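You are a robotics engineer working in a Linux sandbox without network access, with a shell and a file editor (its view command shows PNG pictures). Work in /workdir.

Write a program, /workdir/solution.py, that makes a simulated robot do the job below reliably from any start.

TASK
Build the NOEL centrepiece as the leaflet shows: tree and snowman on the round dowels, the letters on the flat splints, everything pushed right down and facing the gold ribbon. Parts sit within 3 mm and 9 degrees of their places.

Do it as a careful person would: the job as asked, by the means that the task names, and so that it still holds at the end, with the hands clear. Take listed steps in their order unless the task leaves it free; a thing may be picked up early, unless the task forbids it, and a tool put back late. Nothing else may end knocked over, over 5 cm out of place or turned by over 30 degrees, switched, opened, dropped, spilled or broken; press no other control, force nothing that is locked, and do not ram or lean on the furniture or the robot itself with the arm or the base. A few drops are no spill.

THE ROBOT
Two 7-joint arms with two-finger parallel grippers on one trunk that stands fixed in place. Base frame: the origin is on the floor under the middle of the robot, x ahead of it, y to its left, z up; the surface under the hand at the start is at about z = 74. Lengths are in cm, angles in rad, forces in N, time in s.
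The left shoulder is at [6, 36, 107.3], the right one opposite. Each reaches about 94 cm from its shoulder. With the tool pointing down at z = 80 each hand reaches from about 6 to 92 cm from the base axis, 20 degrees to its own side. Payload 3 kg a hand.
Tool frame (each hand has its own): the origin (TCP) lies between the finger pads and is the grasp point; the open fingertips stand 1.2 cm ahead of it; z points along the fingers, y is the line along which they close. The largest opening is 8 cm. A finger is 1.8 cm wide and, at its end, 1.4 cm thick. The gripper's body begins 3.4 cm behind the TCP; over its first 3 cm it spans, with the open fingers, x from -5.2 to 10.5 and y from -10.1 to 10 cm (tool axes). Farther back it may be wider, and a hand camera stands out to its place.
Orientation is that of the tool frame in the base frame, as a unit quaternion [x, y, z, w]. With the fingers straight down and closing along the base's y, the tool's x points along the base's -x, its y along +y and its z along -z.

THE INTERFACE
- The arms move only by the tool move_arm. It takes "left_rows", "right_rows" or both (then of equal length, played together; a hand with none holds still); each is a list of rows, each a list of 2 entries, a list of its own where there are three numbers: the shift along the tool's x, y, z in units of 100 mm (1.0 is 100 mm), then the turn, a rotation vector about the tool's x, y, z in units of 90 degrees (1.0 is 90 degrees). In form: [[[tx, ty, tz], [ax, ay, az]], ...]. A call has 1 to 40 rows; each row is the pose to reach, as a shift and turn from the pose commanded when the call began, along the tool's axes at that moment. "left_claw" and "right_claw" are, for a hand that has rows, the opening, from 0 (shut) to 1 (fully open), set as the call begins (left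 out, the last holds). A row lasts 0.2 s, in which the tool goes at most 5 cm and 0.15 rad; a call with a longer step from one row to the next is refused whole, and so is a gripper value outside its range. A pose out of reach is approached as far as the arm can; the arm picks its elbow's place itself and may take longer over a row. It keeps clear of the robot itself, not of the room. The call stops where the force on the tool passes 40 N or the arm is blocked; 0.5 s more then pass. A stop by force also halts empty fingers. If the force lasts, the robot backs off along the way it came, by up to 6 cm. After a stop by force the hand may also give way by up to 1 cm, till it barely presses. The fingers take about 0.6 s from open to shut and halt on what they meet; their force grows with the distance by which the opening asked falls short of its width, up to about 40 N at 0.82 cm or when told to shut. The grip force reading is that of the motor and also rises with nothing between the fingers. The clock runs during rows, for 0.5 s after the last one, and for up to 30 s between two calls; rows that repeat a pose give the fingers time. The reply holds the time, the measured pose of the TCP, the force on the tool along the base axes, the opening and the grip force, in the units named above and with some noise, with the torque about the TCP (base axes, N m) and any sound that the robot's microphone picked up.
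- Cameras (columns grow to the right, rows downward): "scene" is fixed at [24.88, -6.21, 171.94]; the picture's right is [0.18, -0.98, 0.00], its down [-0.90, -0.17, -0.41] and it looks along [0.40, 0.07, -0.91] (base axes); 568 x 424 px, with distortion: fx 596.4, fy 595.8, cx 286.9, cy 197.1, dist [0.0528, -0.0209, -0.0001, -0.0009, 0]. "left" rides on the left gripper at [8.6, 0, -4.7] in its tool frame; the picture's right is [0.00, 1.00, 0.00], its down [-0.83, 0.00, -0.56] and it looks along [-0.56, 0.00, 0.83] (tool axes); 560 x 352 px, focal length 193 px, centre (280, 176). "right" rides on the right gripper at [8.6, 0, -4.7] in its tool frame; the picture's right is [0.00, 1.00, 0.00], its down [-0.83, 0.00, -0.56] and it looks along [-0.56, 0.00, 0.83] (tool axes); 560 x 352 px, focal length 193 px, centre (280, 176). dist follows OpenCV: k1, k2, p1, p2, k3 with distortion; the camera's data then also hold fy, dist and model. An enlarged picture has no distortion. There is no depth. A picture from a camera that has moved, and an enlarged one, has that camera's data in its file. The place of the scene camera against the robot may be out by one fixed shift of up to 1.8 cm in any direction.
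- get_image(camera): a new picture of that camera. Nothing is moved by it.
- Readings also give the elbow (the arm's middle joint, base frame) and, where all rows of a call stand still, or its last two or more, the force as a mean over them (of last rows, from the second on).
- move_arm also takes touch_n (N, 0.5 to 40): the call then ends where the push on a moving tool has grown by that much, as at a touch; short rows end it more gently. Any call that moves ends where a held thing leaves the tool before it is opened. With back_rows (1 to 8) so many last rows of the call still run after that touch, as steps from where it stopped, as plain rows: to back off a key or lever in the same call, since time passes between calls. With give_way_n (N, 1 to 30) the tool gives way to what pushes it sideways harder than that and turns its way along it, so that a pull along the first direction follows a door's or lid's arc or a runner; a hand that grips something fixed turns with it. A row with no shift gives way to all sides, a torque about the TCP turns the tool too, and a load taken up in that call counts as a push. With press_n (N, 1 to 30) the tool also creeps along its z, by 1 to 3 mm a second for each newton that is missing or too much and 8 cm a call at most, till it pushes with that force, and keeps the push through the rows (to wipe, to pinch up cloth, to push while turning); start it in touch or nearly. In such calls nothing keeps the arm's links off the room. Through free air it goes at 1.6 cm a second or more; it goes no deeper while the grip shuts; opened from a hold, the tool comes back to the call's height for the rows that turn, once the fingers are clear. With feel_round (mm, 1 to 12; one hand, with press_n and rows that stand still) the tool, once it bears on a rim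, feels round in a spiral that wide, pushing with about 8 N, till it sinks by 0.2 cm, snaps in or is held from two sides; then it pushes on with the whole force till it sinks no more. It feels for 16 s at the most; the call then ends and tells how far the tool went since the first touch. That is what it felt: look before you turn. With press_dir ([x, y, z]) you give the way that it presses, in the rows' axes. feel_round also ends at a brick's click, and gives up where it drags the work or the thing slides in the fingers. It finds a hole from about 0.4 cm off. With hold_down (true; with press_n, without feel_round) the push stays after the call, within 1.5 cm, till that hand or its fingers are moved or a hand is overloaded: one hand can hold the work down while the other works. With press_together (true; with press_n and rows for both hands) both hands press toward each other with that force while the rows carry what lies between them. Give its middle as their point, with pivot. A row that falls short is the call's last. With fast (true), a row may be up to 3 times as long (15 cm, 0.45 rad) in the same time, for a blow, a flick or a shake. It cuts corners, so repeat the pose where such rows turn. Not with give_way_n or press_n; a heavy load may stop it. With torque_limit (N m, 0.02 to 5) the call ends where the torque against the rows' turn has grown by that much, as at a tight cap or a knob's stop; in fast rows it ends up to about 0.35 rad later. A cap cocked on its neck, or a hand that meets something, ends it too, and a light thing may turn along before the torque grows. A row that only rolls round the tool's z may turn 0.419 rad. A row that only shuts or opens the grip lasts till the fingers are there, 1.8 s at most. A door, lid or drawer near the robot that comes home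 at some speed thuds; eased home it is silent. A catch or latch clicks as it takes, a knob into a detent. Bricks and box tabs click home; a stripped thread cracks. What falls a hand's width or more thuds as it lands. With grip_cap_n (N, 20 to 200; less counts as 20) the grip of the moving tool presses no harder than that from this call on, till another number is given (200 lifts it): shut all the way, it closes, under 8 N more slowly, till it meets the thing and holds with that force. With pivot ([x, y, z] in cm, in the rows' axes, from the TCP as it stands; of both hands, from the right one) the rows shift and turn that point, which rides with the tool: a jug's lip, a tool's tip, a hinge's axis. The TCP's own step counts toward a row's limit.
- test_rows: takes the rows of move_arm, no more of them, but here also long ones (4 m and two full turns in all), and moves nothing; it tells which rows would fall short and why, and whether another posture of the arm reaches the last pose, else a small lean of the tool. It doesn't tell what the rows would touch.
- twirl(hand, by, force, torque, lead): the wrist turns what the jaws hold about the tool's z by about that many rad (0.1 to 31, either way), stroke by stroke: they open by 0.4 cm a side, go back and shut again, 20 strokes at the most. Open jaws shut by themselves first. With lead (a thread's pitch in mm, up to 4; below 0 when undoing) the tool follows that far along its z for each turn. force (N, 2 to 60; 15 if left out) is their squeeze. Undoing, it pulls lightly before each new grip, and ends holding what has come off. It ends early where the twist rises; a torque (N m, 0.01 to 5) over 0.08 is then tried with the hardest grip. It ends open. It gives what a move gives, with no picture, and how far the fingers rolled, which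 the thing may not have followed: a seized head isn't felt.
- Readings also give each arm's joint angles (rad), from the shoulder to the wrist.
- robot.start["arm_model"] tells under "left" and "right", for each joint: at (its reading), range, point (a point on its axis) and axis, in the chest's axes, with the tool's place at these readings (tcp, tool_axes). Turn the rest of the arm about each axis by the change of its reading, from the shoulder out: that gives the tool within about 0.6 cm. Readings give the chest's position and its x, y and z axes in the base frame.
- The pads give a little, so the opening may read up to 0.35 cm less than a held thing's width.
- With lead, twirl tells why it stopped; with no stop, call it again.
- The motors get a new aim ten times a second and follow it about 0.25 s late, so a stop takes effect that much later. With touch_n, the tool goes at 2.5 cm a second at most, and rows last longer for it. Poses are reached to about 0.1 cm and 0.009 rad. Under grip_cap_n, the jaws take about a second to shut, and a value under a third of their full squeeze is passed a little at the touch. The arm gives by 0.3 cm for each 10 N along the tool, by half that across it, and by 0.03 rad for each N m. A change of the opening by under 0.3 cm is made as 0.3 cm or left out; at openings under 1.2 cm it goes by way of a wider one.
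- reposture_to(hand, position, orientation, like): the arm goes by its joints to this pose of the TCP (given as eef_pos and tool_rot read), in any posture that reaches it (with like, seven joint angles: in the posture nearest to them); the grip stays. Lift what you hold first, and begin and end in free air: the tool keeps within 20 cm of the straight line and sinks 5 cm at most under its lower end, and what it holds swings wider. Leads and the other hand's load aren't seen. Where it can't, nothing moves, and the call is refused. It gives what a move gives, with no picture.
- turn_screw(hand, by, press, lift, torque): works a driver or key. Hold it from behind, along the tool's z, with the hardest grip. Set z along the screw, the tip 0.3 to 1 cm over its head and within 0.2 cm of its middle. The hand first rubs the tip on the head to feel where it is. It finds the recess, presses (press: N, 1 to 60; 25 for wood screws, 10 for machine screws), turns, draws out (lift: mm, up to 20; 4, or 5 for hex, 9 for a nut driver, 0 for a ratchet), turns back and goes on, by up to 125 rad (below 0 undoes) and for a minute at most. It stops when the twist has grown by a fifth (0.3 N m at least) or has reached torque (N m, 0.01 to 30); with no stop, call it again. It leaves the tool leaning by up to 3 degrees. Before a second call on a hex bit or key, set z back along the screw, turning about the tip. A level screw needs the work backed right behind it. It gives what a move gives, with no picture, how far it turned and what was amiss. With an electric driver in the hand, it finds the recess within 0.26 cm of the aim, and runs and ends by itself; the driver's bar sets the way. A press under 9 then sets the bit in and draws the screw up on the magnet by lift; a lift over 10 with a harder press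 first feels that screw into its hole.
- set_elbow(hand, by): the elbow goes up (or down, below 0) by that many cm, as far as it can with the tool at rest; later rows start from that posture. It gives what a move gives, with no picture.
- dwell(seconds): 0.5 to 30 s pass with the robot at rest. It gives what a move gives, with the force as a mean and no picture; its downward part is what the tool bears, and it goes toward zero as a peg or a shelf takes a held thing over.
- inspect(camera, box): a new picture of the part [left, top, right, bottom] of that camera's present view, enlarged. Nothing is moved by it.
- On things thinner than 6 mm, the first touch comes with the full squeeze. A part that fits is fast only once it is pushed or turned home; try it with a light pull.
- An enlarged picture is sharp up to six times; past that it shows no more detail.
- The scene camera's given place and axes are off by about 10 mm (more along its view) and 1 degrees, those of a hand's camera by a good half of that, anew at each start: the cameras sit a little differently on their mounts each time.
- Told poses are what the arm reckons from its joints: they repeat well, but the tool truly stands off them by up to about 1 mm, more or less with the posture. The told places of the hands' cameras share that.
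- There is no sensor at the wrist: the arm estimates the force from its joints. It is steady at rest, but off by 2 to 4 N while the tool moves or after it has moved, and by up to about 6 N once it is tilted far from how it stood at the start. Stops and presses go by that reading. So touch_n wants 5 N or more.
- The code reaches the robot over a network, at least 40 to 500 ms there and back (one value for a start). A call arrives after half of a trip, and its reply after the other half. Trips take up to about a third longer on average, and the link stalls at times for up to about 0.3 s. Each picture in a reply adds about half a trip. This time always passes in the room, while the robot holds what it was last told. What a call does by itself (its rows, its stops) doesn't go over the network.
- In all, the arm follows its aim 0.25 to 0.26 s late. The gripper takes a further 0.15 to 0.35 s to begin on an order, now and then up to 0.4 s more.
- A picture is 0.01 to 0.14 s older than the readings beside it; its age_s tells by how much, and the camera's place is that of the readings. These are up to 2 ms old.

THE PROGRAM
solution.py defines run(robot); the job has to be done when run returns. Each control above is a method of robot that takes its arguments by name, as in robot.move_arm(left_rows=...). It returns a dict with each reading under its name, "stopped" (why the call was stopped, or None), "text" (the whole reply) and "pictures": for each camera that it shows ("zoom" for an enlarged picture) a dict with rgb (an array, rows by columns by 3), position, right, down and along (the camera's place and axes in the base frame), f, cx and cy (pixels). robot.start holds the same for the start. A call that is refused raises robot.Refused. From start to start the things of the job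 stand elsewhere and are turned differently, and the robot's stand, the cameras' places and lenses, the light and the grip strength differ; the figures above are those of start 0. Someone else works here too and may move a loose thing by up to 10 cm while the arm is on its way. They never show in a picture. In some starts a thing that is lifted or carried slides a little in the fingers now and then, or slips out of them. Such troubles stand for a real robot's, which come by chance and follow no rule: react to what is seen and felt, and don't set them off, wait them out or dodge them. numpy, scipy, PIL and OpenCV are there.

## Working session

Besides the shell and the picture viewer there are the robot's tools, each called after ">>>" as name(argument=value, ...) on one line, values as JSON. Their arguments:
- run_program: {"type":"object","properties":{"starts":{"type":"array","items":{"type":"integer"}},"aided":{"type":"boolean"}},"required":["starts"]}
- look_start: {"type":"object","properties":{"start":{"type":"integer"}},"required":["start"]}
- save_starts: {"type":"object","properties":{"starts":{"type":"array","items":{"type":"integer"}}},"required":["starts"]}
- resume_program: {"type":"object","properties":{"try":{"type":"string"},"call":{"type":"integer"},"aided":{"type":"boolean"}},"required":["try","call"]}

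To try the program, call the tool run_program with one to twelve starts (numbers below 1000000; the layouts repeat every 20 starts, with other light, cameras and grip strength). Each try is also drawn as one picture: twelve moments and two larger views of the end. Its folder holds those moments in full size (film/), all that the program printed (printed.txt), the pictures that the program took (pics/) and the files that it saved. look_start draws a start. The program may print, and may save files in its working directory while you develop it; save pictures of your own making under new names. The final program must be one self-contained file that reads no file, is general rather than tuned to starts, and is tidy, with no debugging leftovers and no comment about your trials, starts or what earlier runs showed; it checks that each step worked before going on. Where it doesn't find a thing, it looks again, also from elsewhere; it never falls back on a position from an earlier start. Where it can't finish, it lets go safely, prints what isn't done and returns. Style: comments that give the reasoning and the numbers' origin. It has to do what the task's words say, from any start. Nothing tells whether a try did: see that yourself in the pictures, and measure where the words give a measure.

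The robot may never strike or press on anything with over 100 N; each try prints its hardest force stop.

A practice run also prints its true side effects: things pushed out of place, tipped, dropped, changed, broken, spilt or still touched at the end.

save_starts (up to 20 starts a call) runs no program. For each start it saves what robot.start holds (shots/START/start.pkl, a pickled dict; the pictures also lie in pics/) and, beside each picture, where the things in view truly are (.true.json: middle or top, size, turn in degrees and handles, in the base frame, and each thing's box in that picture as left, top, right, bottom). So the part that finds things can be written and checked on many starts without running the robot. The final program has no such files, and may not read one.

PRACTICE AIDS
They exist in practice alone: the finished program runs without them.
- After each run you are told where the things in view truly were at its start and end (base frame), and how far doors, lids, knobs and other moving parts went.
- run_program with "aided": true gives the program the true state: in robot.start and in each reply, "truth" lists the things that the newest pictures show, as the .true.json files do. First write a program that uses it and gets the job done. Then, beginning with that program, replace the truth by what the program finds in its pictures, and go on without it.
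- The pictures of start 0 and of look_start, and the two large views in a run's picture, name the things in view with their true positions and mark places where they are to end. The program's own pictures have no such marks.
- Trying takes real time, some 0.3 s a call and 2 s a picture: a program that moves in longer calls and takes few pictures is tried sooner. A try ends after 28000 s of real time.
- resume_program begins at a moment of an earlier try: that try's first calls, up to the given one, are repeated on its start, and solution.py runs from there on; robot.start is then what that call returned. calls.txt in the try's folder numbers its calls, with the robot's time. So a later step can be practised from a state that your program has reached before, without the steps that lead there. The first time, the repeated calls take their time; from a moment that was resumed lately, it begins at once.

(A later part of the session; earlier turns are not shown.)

```bash
cd /workdir; ls dev; cat dev/hook_exp.py; wc -l dev/src/*.py
```

```text
base0.py
base1.py
build.sh
cal0.py
evalfind.py
evalfit.py
evalfix.py
evalmem.py
evalplan.py
evalrefit.py
evalrelay.py
evalsearch.py
evalsq.py
evalstep.py
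exp1.py
exp2.py
exp3.py
exp4.py
exp5.py
exp_base.py
hook_ball.py
hook_drop.py
hook_exp.py
hook_foam.py
hook_let.py
hook_log.py
hook_meet.py
hook_survey.py
hook_t.py
hook_tip.py
lg.sh
lib.py
mont.py
resume.txt
shapefit.py
src
src_ctx4
src_ctx5
src_ctx6
src_ctx7a
src_ctx8a
stat_grip.py
stat_ins.py
sub.py
# ---- dev hook: the L by its sides, over and over
def build(self):
    b=self.bench; splint,part=b.parts[13],b.parts[15]
    n=int(os.getcwd().split('start')[-1]); sq=(0.15,0.22)[n%2]; print('squash',sq)
    flat=[g for g in part.grips if g.width==2]; side=[g._replace(shut=1.6-sq) for g in part.grips if g.width<2]
    def do(p):
        p.steps=0
        while not p.done and p.steps<6:
            p.steps+=1
            try: self.find_missing(); self.step(p)
            except Mishap as e: print(p.name,e); self.recover()
        return p.done
    for k in range(6):
        if not do(splint): break
        part.grips=side; part.aims=0
        if not do(part): break
        print('seated',k,'steps',part.steps,'aims',part.aims)
        if k==5: break
        part.done=False; home=part.origin
        P=Planner(b,self.arms,part); plan=self.feasible(P.plans(P.grasps(part.pose,flat),[home]))
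        try: self.pick(plan); self.set_down(plan)
        except Mishap as e: print('back',e); self.recover()
    return False
Job.build=build
    85 dev/src/a_head.py
   146 dev/src/b_shape.py
    70 dev/src/b_yparts.py
   192 dev/src/c_view.py
   118 dev/src/c_wsearch.py
   123 dev/src/c_xplinth.py
   211 dev/src/d_arm.py
    64 dev/src/d_hand.py
   332 dev/src/e_bench.py
   136 dev/src/f_plan.py
   584 dev/src/g_job.py
  2061 total
```

```bash
cd /workdir/dev; cat src/g_job.py
```

```text
# ---------------------------------------------------------------- the job

BERTH = 1.5  # what the hand and its load keep from all things on their way
HOVER = 6.0  # from here the camera shows a part with its neighbours
TOUCH_FORCE = 8.0  # twice the error of the force reading
# Hand poses for calibration, over the plinth: x, y to the arm's side, z, yaw to that side, pitch.
# Turns about all axes tell the camera's place on the hand from the plinth's place.
CALIBRATION = ((-8, 9, 17, 0, 0), (0, 5, 17, 1.2, 0), (3, 0, 16, 0, 0.3), (-1, -9, 16, -0.2, 0),
               (-7, 0, 16, 0, -0.35), (0, -5, 17, -1.3, 0), (2, 0, 17, -2.9, 0))
# Where to aim again after a miss, along and across the pads. Along them the camera has to judge
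# distance, and errs twice as much. A slot takes its splint from 0.9 mm off, or 2 mm lengthwise.
NUDGES = ((0, 0), (0.1, 0.06), (-0.1, -0.06), (0.1, -0.06), (-0.1, 0.06), (0, 0), (0.2, 0), (-0.2, 0))
STAND_OFF = 18  # a hand that has drawn back so far is clear of the other one, however that is turned
MOST_STEPS = 14  # for one part


def viewpoint(target, yaw, back, height, lean=(0, 0, 0)):
    """The tool pose that has the camera so far back from and over a target."""
    tool = tool_pose((0, 0, 0), yaw, lean)
    return shifted(tool, target + turn(EZ * yaw) @ (-back, 0, height) - apply(tool, MOUNT[:3, 3]))


def around(points, margin):
    """The points, each moved out by a margin along every axis."""
    return (np.reshape(points, (-1, 1, 3)) + margin * np.vstack([np.eye(3), -np.eye(3)])).reshape(-1, 3)


class Job:
    def __init__(self, robot):
        self.arms = []
        self.arms += [Arm(robot, name, self.arms) for name in ("left", "right")]
        self.bench, self.active = None, self.arms[0]

    # ------------------------------------------------------------ getting about

    def route(self, arm, start, goal, load, relief):
        """Up, across as low as is clear, and down."""
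        points = hand_points(arm.width, load.grip.width if load else FULL_OPENING)
        if load:
            points = np.vstack([points, apply(load.pose, load.part.shape.skin)])
        path = [start, *arm.between(start, [goal], 1.0, 0.08)]
        height = BERTH + max(p[2, 3] + relief.rise(apply(p, points), BERTH) for p in path)
        return [at_height(p, max(p[2, 3], height)) for p in (start, goal)]

    def over(self, arm, goal):
        """The way from here to a goal, or to as near over it as is clear."""
        return self.route(arm, arm.aim, goal, arm.load, self.bench.relief())

    def park(self, arm):
        """Puts a hand high and out to its side, where the other arm never needs the room."""
        home = tool_pose((38, 54 * arm.side, 122))
        if gap(arm.aim, home)[0] > 2:
            way = self.over(arm, home) if self.bench else (at_height(arm.aim, 108), home)
            arm.attempt(*way if arm.reaches(*way) else [at_height(arm.aim, 112)])
        if (arm.twist() > 0.45 or gap(arm.aim, home)[0] > 2) and arm.measured[2, 3] > 105:
            arm.untwist(home)

    def call(self, arm):
        """Makes room for an arm."""
        self.active = arm
        for other in self.arms:
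            if other is not arm or arm.twist() > 0.75 and not arm.load:
                self.park(other)

    # ------------------------------------------------------------ looking

    def find_plinth(self):
        for x, y in ((36, 24), (46, 20), (30, 30)):
            for arm in self.arms:
                arm.move(at_height(arm.aim, 112), tool_pose((x, y * arm.side, 112)))
            plinth = guess_plinth([arm.picture() for arm in self.arms])
            if plinth is not None:
                yield plinth

    def calibrate(self, arm, plinth):
        """Finds the camera's mount and white from the plinth's holes. Returns the plinth's pose, or None."""
        self.call(arm)
        views, pixels = [], []
        for x, y, z, yaw, pitch in CALIBRATION:
            goal = tool_pose(plinth[:3, 3] + (x, y * arm.side, z), yaw * arm.side, EY * pitch)
            if arm.reaches(goal):
                arm.move(goal)
                views.append(arm.picture(around(apply(plinth, PLINTH.corners * (1, 1, 0)), 0.5)))
        # The plinth's outline looks the same from both ends; its holes don't.
        flips = [(p, [match_holes(view, p) for view in views]) for p in (plinth, plinth @ pose(axes=turn(EZ * np.pi)))]
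        plinth, matches = max(flips, key=lambda flip: sum(score for _, score in flip[1]))
        pixels = [holes for holes, _ in matches]
        if np.isfinite(pixels).sum() < 2 * 20:
            return None
        mount, plinth, miss = calibrate(views, pixels, plinth)
        if miss > 0.08:
            return None
        arm.mount, arm.gains = mount, white_gains(views, plinth)
        return plinth

    def nearest_arm(self, point):
        return min(self.arms, key=lambda arm: np.linalg.norm(arm.shoulder - point))

    def look_round(self, arm, target, back=14, height=30, turned=0.0, points=None):
        """Views of a place from four sides: wide ones, or enlarged to some points."""
        self.call(arm)
        views, outward = [], unit(np.cross(EZ, target - arm.shoulder))
        for yaw in (-3.0, -1.55, 0, 1.4):
            # A lean moves the wrist 7 cm from or to the shoulder, and the lens is wide enough for it.
            for lean in (0, 0.35, -0.35):
                goal = viewpoint(target, (yaw + turned) * arm.side, back, height, outward * lean)
                way = self.over(arm, goal) if self.bench else [at_height(arm.aim, goal[2, 3]), goal]
                if arm.reaches(*way):
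                    arm.move(*way)
                    views.append(arm.panorama() if points is None else arm.picture(points))
                    break
        return views

    def prepare(self):
        """Calibrates both cameras on the plinth, and finds everything else with them."""
        for guess in self.find_plinth():
            views, plinths = [], []
            for arm in self.arms:
                plinths.append(self.calibrate(arm, guess))
                if plinths[-1] is None:
                    break
                views += self.look_round(arm, apply(plinths[-1], (4, 0, BOARD_TOP)) + EY * 23 * arm.side)
            else:
                self.bench = Bench(pose(np.mean(plinths, 0)[:3, 3], plinths[0][:3, :3]))
                self.bench.find(views)
                return
        raise Mishap("the plinth was not found")

    def find_missing(self):
        """Looks for what is missing: where it was last, then all over, from new sides each time.
        Returns whether all is found."""
        bench = self.bench
        sides = [apply(bench.frame, (4, y, BOARD_TOP)) for y in (23, -23, 0)]
        for (turned, back, height), side in itertools.product(((0, 14, 28), (0.5, 10, 22), (-0.5, 16, 34)), (None, *sides)):
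            missing = [thing for thing in bench.things if thing.pose is None]
            last = [np.r_[thing.last_place[:2], sides[0][2]] for thing in missing if thing.last_place is not None]
            for target in last[:1] if side is None else [side] * bool(missing):
                bench.find(self.look_round(self.nearest_arm(target), target, back, height, turned))
        return all(thing.pose is not None for thing in bench.things)

    def circle(self, arm, part):
        """Close views of a part from four sides, low enough to show a ball's beads."""
        return self.look_round(arm, part.place(), 11, 13, points=around(apply(part.pose, part.shape.corners), 1.0))

    def study(self, part):
        """Looks at a loose part closely, and searches anew if it isn't as it seemed from afar."""
        bench, place = self.bench, part.place()
        arm = self.nearest_arm(place)
        views = self.circle(arm, part)
        if len(views) < 2:
            return
        placed, score = bench.refined(part, part.pose, views)
        if score > 1.4 * bench.SURE:
            part.pose = bench.settled(part, placed)
            return
        views = self.look_round(arm, place, 9, 18)
        part.lose()
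        bench.find(views)
        if part.pose is None:
            part.mirages.append(place)
            raise Mishap("it is not where it seemed to be")

    def views_of(self, arm, points, tool):
        """Close views of points from both sides of a tool pose, and from more nearly above. The arm
        keeps its posture, so its small errors are the same in these views as in the work that follows."""
        views = []
        for x, y in ((0, 4), (-6, 0), (0, -4)):
            way = self.over(arm, shifted(tool, (tool[:3, :2] @ (x, y)) * (1, 1, 0)))
            if arm.reaches(*way):
                arm.move(*way)
                views.append(arm.picture(points))
        return views

    def in_hand(self, arm, rises=(0,)):
        """The pose of the held part in the tool frame. It may have ridden up by one of the rises,
        or else have slid or turned between the pads."""
        part, grip, last = arm.load
        if not arm.holds():
            raise Mishap("it is not in the hand")
        view = arm.picture(around(apply(arm.measured @ last, part.shape.corners), 1.0))
        # The pads give by 1 mm for each 10 N. A rigid part gets the same leeway in its width as
        # foam does, or the blur of its edges would pass for a change of distance.
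        squash = min((arm.width + 0.01 * arm.squeeze) / grip.width, 1) if part.foam else 1
        pads = pose(EZ * PAD_MIDDLE)
        turns = [EY * 0, EY * 0.2, EY * -0.2] + [EZ * 0.25, EZ * -0.25] * (part.shape.paint == "white")
        guesses = [shifted(view.tool @ last, EZ * rise) for rise in rises]
        for turned, x, z in itertools.product(turns, (0, 0.6, -0.6), (0, 0.6, -0.6, 1.2, -1.2)):
            guesses.append(view.tool @ pads @ pose((x, 0, z), turn(turned)) @ inverse(pads) @ last)
        held, best, full = last, 0, None
        for count, guess in enumerate(guesses, 1):
            placed, score, seen = self.bench.fit(
                part, guess, [view], spread=(0.15, 0.08, 0.12, 0.02, 0.06, 0.05), axes=view.tool[:3, :3],
                pivot=apply(inverse(last), EZ * PAD_MIDDLE), squash=(squash, 0.04), slack=1e-3)
            full = full or seen
            if full < 2.5 * part.shape.radius:  # its neighbours hide it
                break
            # A pose that hides the part behind the fingers has few edges to get wrong.
            merit = score * min(1.2 * seen / full, 1) - 0.06 * (count > len(rises))
            if merit > best + 0.01:
                held, best = inverse(view.tool) @ placed, merit
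            if count >= len(rises) and best > (0.88 if part.shape.paint in ("red", "wood") else 0.72):
                break
        else:
            if best < 0.3:
                raise Mishap("it can't be made out in the hand")
        distance, angle = gap(held, last)
        if distance > 0.3 or angle > 0.1:
            arm.load = Load(part, grip, held)
        # The squash draws a slot that is off the middle of the grip towards it.
        return pose(held[:3, 3] * (1, squash, 1), held[:3, :3])

    def sight(self, arm, part, hover):
        """Where a part's hole opens, or its peg ends, as this hand sees it."""
        bench, peg = self.bench, part.peg
        mouth = apply(bench.frame, part.seat + EZ * part.depth)
        views = self.views_of(arm, around(mouth, 2.5 if peg else 1.5), hover)
        if peg:
            placed, score, seen = bench.fit(peg, peg.pose, views, spread=(0.3, 0.3, 0.1, 0.03, 0.03, 0.05),
                                            pivot=EZ * peg.height, slack=0.02)
            if seen > 1 and score < 0.3:
                peg.lose()
                peg.done = False
                raise Mishap(f"{peg.name} is not in its place")
            peg.pose = placed
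            return apply(placed, EZ * peg.height)
        seen = [hole_near(view, mouth) for view in views]
        return np.mean([point for point in seen if point is not None] or [mouth], 0)

    def examine(self, part):
        """Looks at a part on its seat from the front. It is done if it sits as it should."""
        bench, guess = self.bench, part.pose
        for arm, yaw in itertools.product(sorted(self.arms, key=lambda arm: arm is not self.active), (0, 0.6, -0.6)):
            self.call(arm)
            views = self.views_of(arm, around(apply(guess, part.shape.corners), 1.0), viewpoint(part.place(), yaw, 11, 13))
            if len(views) > 1:
                break
        fits = [bench.fit(part, shifted(guess, EZ * z), views, spread=(0.25, 0.25, 0.3, 0.05, 0.05, 0.15), slack=0.02)
                for z in np.arange(0, part.slide + 1.1, 0.5)]
        placed, score, _ = max(fits, key=lambda entry: entry[1])
        part.done = False
        if score < 0.35:
            part.lose()
            raise Mishap("it is not on its seat")
        part.pose = placed
        part.pose = bench.refined(part, placed, views + (self.circle(arm, part) if part.ball else []))[0]
        faults = bench.faults(part, part.pose)
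        part.done = not faults
        if faults:
            print(f"{part.name}: it is " + " and ".join(faults))

    # ------------------------------------------------------------ handling

    def feasible(self, plans, limit=np.inf):
        """The best of the plans that its arm can follow all the way."""
        tried = []
        for plan in plans:
            arm, part = plan.arm, plan.part
            grasp, release = plan.start @ plan.grip.tool, shifted(plan.goal @ plan.grip.tool, EZ * plan.rise)
            if plan.cost > limit or len(tried) == 15:
                break
            if any(other is arm and gap(grasp, a)[1] + gap(release, b)[1] < 0.2 for other, a, b in tried):
                continue
            tried.append((arm, grasp, release))
            self.call(arm)
            load, hover = Load(part, plan.grip, inverse(plan.grip.tool)), shifted(release, EZ * (part.depth + 4 - plan.rise))
            if arm.reaches(*self.over(arm, shifted(grasp, EZ * HOVER)), grasp,
                           *self.route(arm, grasp, hover, load, self.bench.relief(part)), release):
                return plan
        return None

    def detour(self, planner, limit):
        """A plan that stands a part elsewhere, from where it can be seated."""
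        part = planner.part
        grasps = planner.grasps(part.pose, part.grips + (part.spares if part.fallen() else []))
        for spot in planner.free_spots():
            firsts = filter(None, (planner.plans(grasps, [goal]) for goal in planner.stood_on(spot)))
            legs = [(first, planner.to_seat(first[0].goal)) for first in firsts]
            for first, second in sorted(filter(all, legs), key=lambda leg: leg[0][0].cost + 2 * leg[1][0].cost)[:3]:
                plan = first[0].cost < limit and self.feasible(second, limit) and self.feasible(first, limit)
                if plan:
                    return plan
        return None

    def clearing(self, part, limit):
        """A plan that takes the neighbour away that hinders the fingers most."""
< truncated lines 286-296 >
...ther.grips), goals), limit)
            if plan:
                return plan
        return None

    def shifting(self, planner):
        """A plan that lays a part in the open, as it lies now, where more grips have room."""
        part = planner.part
        goals = [part.shape.set_on(spot, axes) for spot in planner.free_spots() if np.linalg.norm(spot - part.place()) > 5
                 for axes in turns_about_z(part.pose[:3, :3], 8)]
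        return self.feasible(planner.plans(planner.grasps(part.pose, part.grips + part.spares)[:40], goals, 1.0))

    def next_step(self, part):
        """The plan that seats a part. Where that is tight or out of reach, one that makes it much easier."""
        planner = Planner(self.bench, self.arms, part)
        plan = self.feasible(planner.to_seat(part.pose))
        if not self.bench.threaded(part) and (not plan or plan.cost > 3.2 and not part.moved):
            limit = plan.cost - 1.2 if plan else np.inf
            plan = (self.feasible(planner.relays(), limit) or part.stances and self.detour(planner, limit)
                    or self.clearing(part, limit) or plan or self.shifting(planner))
        if not plan:
            raise Mishap("there is no room for a grip")
        return plan

    def approach(self, plan):
        """Brings the open fingers round a part."""
        arm, part, grip, bench = plan.arm, plan.part, plan.grip, self.bench
        part.pose = plan.start
        self.call(arm)
        arm.move(*self.over(arm, shifted(part.pose @ grip.tool, EZ * HOVER)), opening=plan.opening)
        # Someone may have moved things meanwhile: look before going down, and again before closing.
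        wide, views = arm.picture(), [arm.picture(around(apply(part.pose, part.shape.corners), 1.5))]
        if not all([*(bench.refit(other, [wide], False) for other in bench.loose_near(part, 14)), bench.refit(part, views)]):
            raise Mishap("something has been moved")
        if not Planner(bench, [arm], part).grasps(part.pose, [grip]):
            raise Mishap("the grip has no room")
        grasp = part.pose @ grip.tool
        arm.move(at_height(grasp, arm.aim[2, 3]), shifted(grasp, EZ * 4))
        if arm.attempt(grasp, step=0.5, touch_n=TOUCH_FORCE) and arm.measured[2, 3] > grasp[2, 3] + 0.2:
            raise Mishap("the fingers met something")

    def take(self, plan):
        """Closes on a part, anew until the grip is steady and central: a ball may dodge the pads."""
        arm, part, grip = plan.arm, plan.part, plan.grip
        shut = grip.shut
        for tries_left in reversed(range(5 if shut else 1)):
            if not self.bench.refit(part, [arm.picture(around(apply(part.pose, part.shape.corners), 0.8))]):
                raise Mishap("it has moved")
            shift = (part.pose @ grip.tool - arm.measured)[:3, 3] * (1, 1, 0)
            if np.linalg.norm(shift) > 0.08:
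                arm.move(shifted(arm.aim, shift), step=0.3)
            if part.fallen() and not part.stances:  # a lying stick is lower than a picture is exact
                arm.attempt(arm.aim @ pose(EZ * 0.8), step=0.04, touch_n=TOUCH_FORCE)
            stood, steady = part.pose, arm.close(shut)
            # The jaws centre the part and square it to the pads.
            slid = (inverse(arm.measured) @ stood @ grip.tool)[:3, 3] * (1, 0, 1)
            arm.load = Load(part, grip, pose(slid) @ inverse(grip.tool))
            part.lose()
            held = self.in_hand(arm) if arm.holds() or not tries_left else arm.load.pose
            # Fingers that a deep squash holds off their aim start to hunt later on: ask for less.
            held_off = arm.width > shut + 0.05 and grip.width - shut > 0.4
            if not tries_left or steady and not held_off and arm.holds() and abs((held @ grip.tool)[0, 3]) < 0.5:
                return
            if held_off:
                shut = min(shut + 0.15 * (grip.width - grip.shut), grip.width - 0.22)
            arm.claw(plan.opening)
            part.pose, arm.load = shifted(stood, (arm.measured @ held - stood)[:3, 3] * (1, 1, 0)), None

    def pick(self, plan):
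        arm = plan.arm
        self.approach(plan)
        if not plan.part.fallen():
            plan.part.origin = plan.part.pose
        self.take(plan)
        arm.move(shifted(arm.aim, EZ * 3), step=0.5, touch_n=2 * TOUCH_FORCE)
        arm.move(*self.over(arm, arm.aim))
        self.in_hand(arm)

    def present(self, giver):
        """Holds a part out for the other hand. Returns that hand's plan and where it has to grasp."""
        part, grip, _ = giver.load
        planner, seen = Planner(self.bench, self.arms, part), self.in_hand(giver)
        for _ in range(3):  # it may slide on the way
            held = seen
            for _, tool, plan in planner.meetings(giver, grip, held)[:40:2]:
                grasp = tool @ held @ plan.grip.tool
                if giver.reaches(*self.over(giver, tool)) and plan.arm.reaches(grasp @ pose(EZ * -STAND_OFF), grasp):
                    giver.move(*self.over(giver, tool))
                    seen = self.in_hand(giver)
                    if gap(seen, held)[0] < 0.25:
                        return plan, giver.measured @ seen @ plan.grip.tool
                    break
        raise Mishap("the hands can't meet")

    def hand_over(self, giver):
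        """Passes the held part to the other hand, in a grip that can seat it. Returns that hand's plan."""
        plan, grasp = self.present(giver)
        taker, part = plan.arm, plan.part
        try:
            taker.move(grasp @ pose(EZ * -STAND_OFF), grasp @ pose(EZ * -4), opening=plan.opening)
            taker.move(grasp, step=0.5, touch_n=TOUCH_FORCE)
            # The full squeeze would pull foam out of the other hand.
            taker.close(plan.grip.shut or (plan.grip.width - 0.5 if part.foam else 0))
            if not taker.holds():
                raise Mishap("the other hand missed it")
        except Mishap:
            taker.claw(plan.opening)
            self.withdraw(taker)
            raise
        giver.claw(giver.load.grip.width + 2 * LET_GO)
        giver.load, taker.load = None, Load(part, plan.grip, inverse(plan.grip.tool))
        self.withdraw(giver)
        self.call(taker)
        if part.foam and not plan.grip.shut:
            taker.close(0)
        self.in_hand(taker)
        return plan

    def withdraw(self, arm):
        """Takes an empty hand back along its fingers, and out of the way."""
        arm.attempt(arm.aim @ pose(EZ * -3), step=0.8)
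        arm.attempt(arm.aim @ pose(EZ * (3 - STAND_OFF)))
        self.park(arm)

    def let_go(self, arm, placed):
        part, grip, _ = arm.load
        arm.claw(grip.width + 2 * LET_GO)
        part.pose, arm.load = placed, None
        arm.move(shifted(arm.aim, EZ * 3), step=0.8)

    def line_up(self, arm, entry):
        """Brings the held part just over an entry. Returns the aim for the tool, in the part's frame.
        The arm stops up to 1 mm off its aim, but by much the same all the way down: that is allowed for."""
        allowance = np.zeros(3)
        for height in (1.2, 0.65, 0.3):
            held = self.in_hand(arm) if height > 0.5 else held
            target = shifted(entry, EZ * height)
            arm.move(shifted(target, allowance) @ inverse(held), step=1.5, touch_n=TOUCH_FORCE)
            allowance += (target - arm.measured @ held)[:3, 3] * (1, 1, 0)
        return inverse(entry) @ shifted(entry, allowance) @ inverse(held)

    def sink(self, arm, goal, tool, way):
        """Pushes the held part down its last way to a pose. Returns whether it went on rather than
        stood on a rim: then it rides up in the fingers before the arm feels it, so the picture decides."""
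        arm.attempt(at_height(goal @ tool, arm.aim[2, 3]), goal @ tool, step=0.12, touch_n=1.25 * TOUCH_FORCE)
        x, y, z = (arm.measured @ self.in_hand(arm, (0, way / 2, way)) - goal)[:3, 3]
        return z < way - 0.17 and (np.hypot(x, y) < 0.3 or not arm.load.part.peg)

    def insert(self, plan):
        arm, part, grip, seat = plan.arm, plan.part, plan.grip, plan.goal
        planner = Planner(self.bench, [arm], part)
        for _ in NUDGES:
            hover = shifted(seat @ inverse(arm.load.pose), EZ * (part.depth + 4))
            along, across = NUDGES[part.aims % len(NUDGES)]
            nudge = along * np.cross(EZ, hover[:3, 1]) + across * hover[:3, 1]
            entry = pose(self.sight(arm, part, hover) + nudge * (1, 1, 0), seat[:3, :3])
            arm.move(*self.over(arm, hover))
            tool = self.line_up(arm, entry)
            # A loose dowel is drawn upright by what goes onto it; a splint stays as it was seen.
            end = seat if part.peg and part.peg.shape is DOWEL else at_height(entry, seat[2, 3])
            rise = planner.release(arm, end @ tool, grip, part.slide)[1]
            if rise > part.slide + 0.3:
                raise Mishap("it has slid too far in the fingers")
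            part.aims += 1
            if self.sink(arm, shifted(entry, -EZ * 0.55), tool, 0.55):
                # Squashed foam has a narrow hole, and would jam on the peg and ride up in a light grip.
                if grip.shut and arm.width < grip.width - 0.45:
                    arm.claw(grip.width - 0.3)
                # Where the hand has room, go 1 mm past the seat: the arm's give makes that 3 N.
                last = shifted(end, EZ * (min(rise, part.slide) or -0.1))
                arm.attempt(last @ tool, step=0.25, touch_n=1.5 * TOUCH_FORCE)
                # What is not well in its hole would topple. What pinches its peg drops on as it springs back.
                if part.depth > HOLE_DEPTH or self.sink(arm, last, tool, part.depth if part.peg else 0.8):
                    return self.let_go(arm, end)
            arm.move(at_height(arm.aim, hover[2, 3]), step=1.0)
            self.in_hand(arm)
        raise Mishap("it won't go on")

    def adjust(self, plan):
        """Turns a part that is on its peg and pushes it down, in a grip too loose to narrow its hole."""
        arm, part, grip = plan.arm, plan.part, plan.grip
        self.approach(plan)
        arm.close(grip.width - 0.35 if part.foam else 0)
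        arm.load = Load(part, grip, inverse(arm.measured) @ part.pose)
        goal = shifted(plan.goal, EZ * (plan.rise or -0.1) + (part.pose - plan.goal)[:3, 3] * (1, 1, 0)) @ inverse(arm.load.pose)
        # Turned on what lies under it, it would take that along.
        lifted = shifted(arm.aim, EZ * 0.15)
        arm.attempt(lifted, at_height(goal, lifted[2, 3]), goal, step=0.25, touch_n=1.5 * TOUCH_FORCE)
        self.let_go(arm, plan.goal)

    def set_down(self, plan):
        arm, goal = plan.arm, shifted(plan.goal, EZ * plan.rise)
        for _ in ("across", "down"):
            arm.move(*self.over(arm, goal @ inverse(arm.load.pose)))
        tool = goal @ inverse(self.in_hand(arm))
        arm.move(at_height(tool, arm.aim[2, 3]), shifted(tool, EZ * 0.8), step=1.5, touch_n=TOUCH_FORCE)
        arm.attempt(tool, step=0.15, touch_n=TOUCH_FORCE)
        self.let_go(arm, plan.goal)
        plan.part.moved = True

    def put_away(self, arm):
        """Puts the held part back where it stood, or stands it on a free spot, or else lays it there."""
        part, grip, held = arm.load
        planner = Planner(self.bench, [arm], part)
        spots = planner.free_spots()
        goals = [(0, part.origin, 0)] if part.origin is not None else []
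        goals += [(0.5, goal, 0) for spot in spots for goal in planner.stood_on(spot) if part.stances]
        goals += [(9, part.shape.set_on(spot, axes), 1.5) for spot in spots for axes in turns_about_z(DOWN @ held[:3, :3], 8)]
        releases = [(cost, goal, *planner.release(arm, goal @ inverse(held), grip, fall)) for cost, goal, fall in goals]
        self.call(arm)
        for plan in by_cost(Plan(cost + more, arm, part, grip, 0, None, goal, rise) for cost, goal, more, rise in releases):
            tool = shifted(plan.goal, EZ * plan.rise) @ inverse(held)
            if arm.reaches(*self.over(arm, tool), tool):
                return self.set_down(plan)

    def recover(self):
        """After a mishap: lifts the hands clear and frees them."""
        for arm in self.arms:
            try:
                if arm.load:
                    arm.load.part.last_place = arm.measured[:3, 3]
                    if not arm.holds():
                        arm.claw(arm.load.grip.width + 2 * LET_GO)
                        arm.load = None
                arm.move(*self.over(arm, arm.aim))
                if arm.load:
                    self.put_away(arm)
            except Mishap:
                pass
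            if arm.load:
                arm.load.part.last_place = arm.measured[:3, 3]
                arm.claw(arm.load.grip.width + 2 * LET_GO)
                arm.load = None
            if arm.twist() > 0.45:
                self.park(arm)

    # ------------------------------------------------------------ the whole

    def step(self, part):
        """Does the next thing for a part, as it stands now. The next step checks that."""
        bench = self.bench
        if not bench.threaded(part) and (part.ball or part.steps > 1):
            self.study(part)
        if bench.threaded(part):
            self.examine(part)
        if part.done:
            return
        plan = self.next_step(part)
        if bench.threaded(part):
            return self.adjust(plan)
        self.pick(plan)
        if plan.goal is plan.start:
            plan = self.hand_over(plan.arm)
        if gap(plan.goal, bench.seat(plan.part))[0] < 0.01:
            self.insert(plan)
        else:
            self.set_down(plan)

    def build(self):
        """Works on the first part that isn't done, until all are. Returns whether they are."""
        while part := next((part for part in self.bench.parts if not part.done), None):
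            part.steps += 1
            try:
                if part.steps > MOST_STEPS or not self.find_missing():
                    return False
                self.step(part)
            except Mishap as mishap:
                print(f"{part.name}: {mishap}")
                self.recover()
        return True

    def work(self):
        try:
            self.prepare()
            if self.build():
                # Later work may have disturbed what was done before: go over all that shows once more.
                for part in self.bench.parts:
                    part.done = not part.peg
                self.build()
            for arm in self.arms:
                self.park(arm)
        except Mishap as mishap:
            print(f"Stopped: {mishap}")
        undone = [part.name for part in self.bench.parts if not part.done] if self.bench else ["all"]
        print("Not done: " + ", ".join(undone) if undone else "The centrepiece is built.")


def run(robot):
    Job(robot).work()
```

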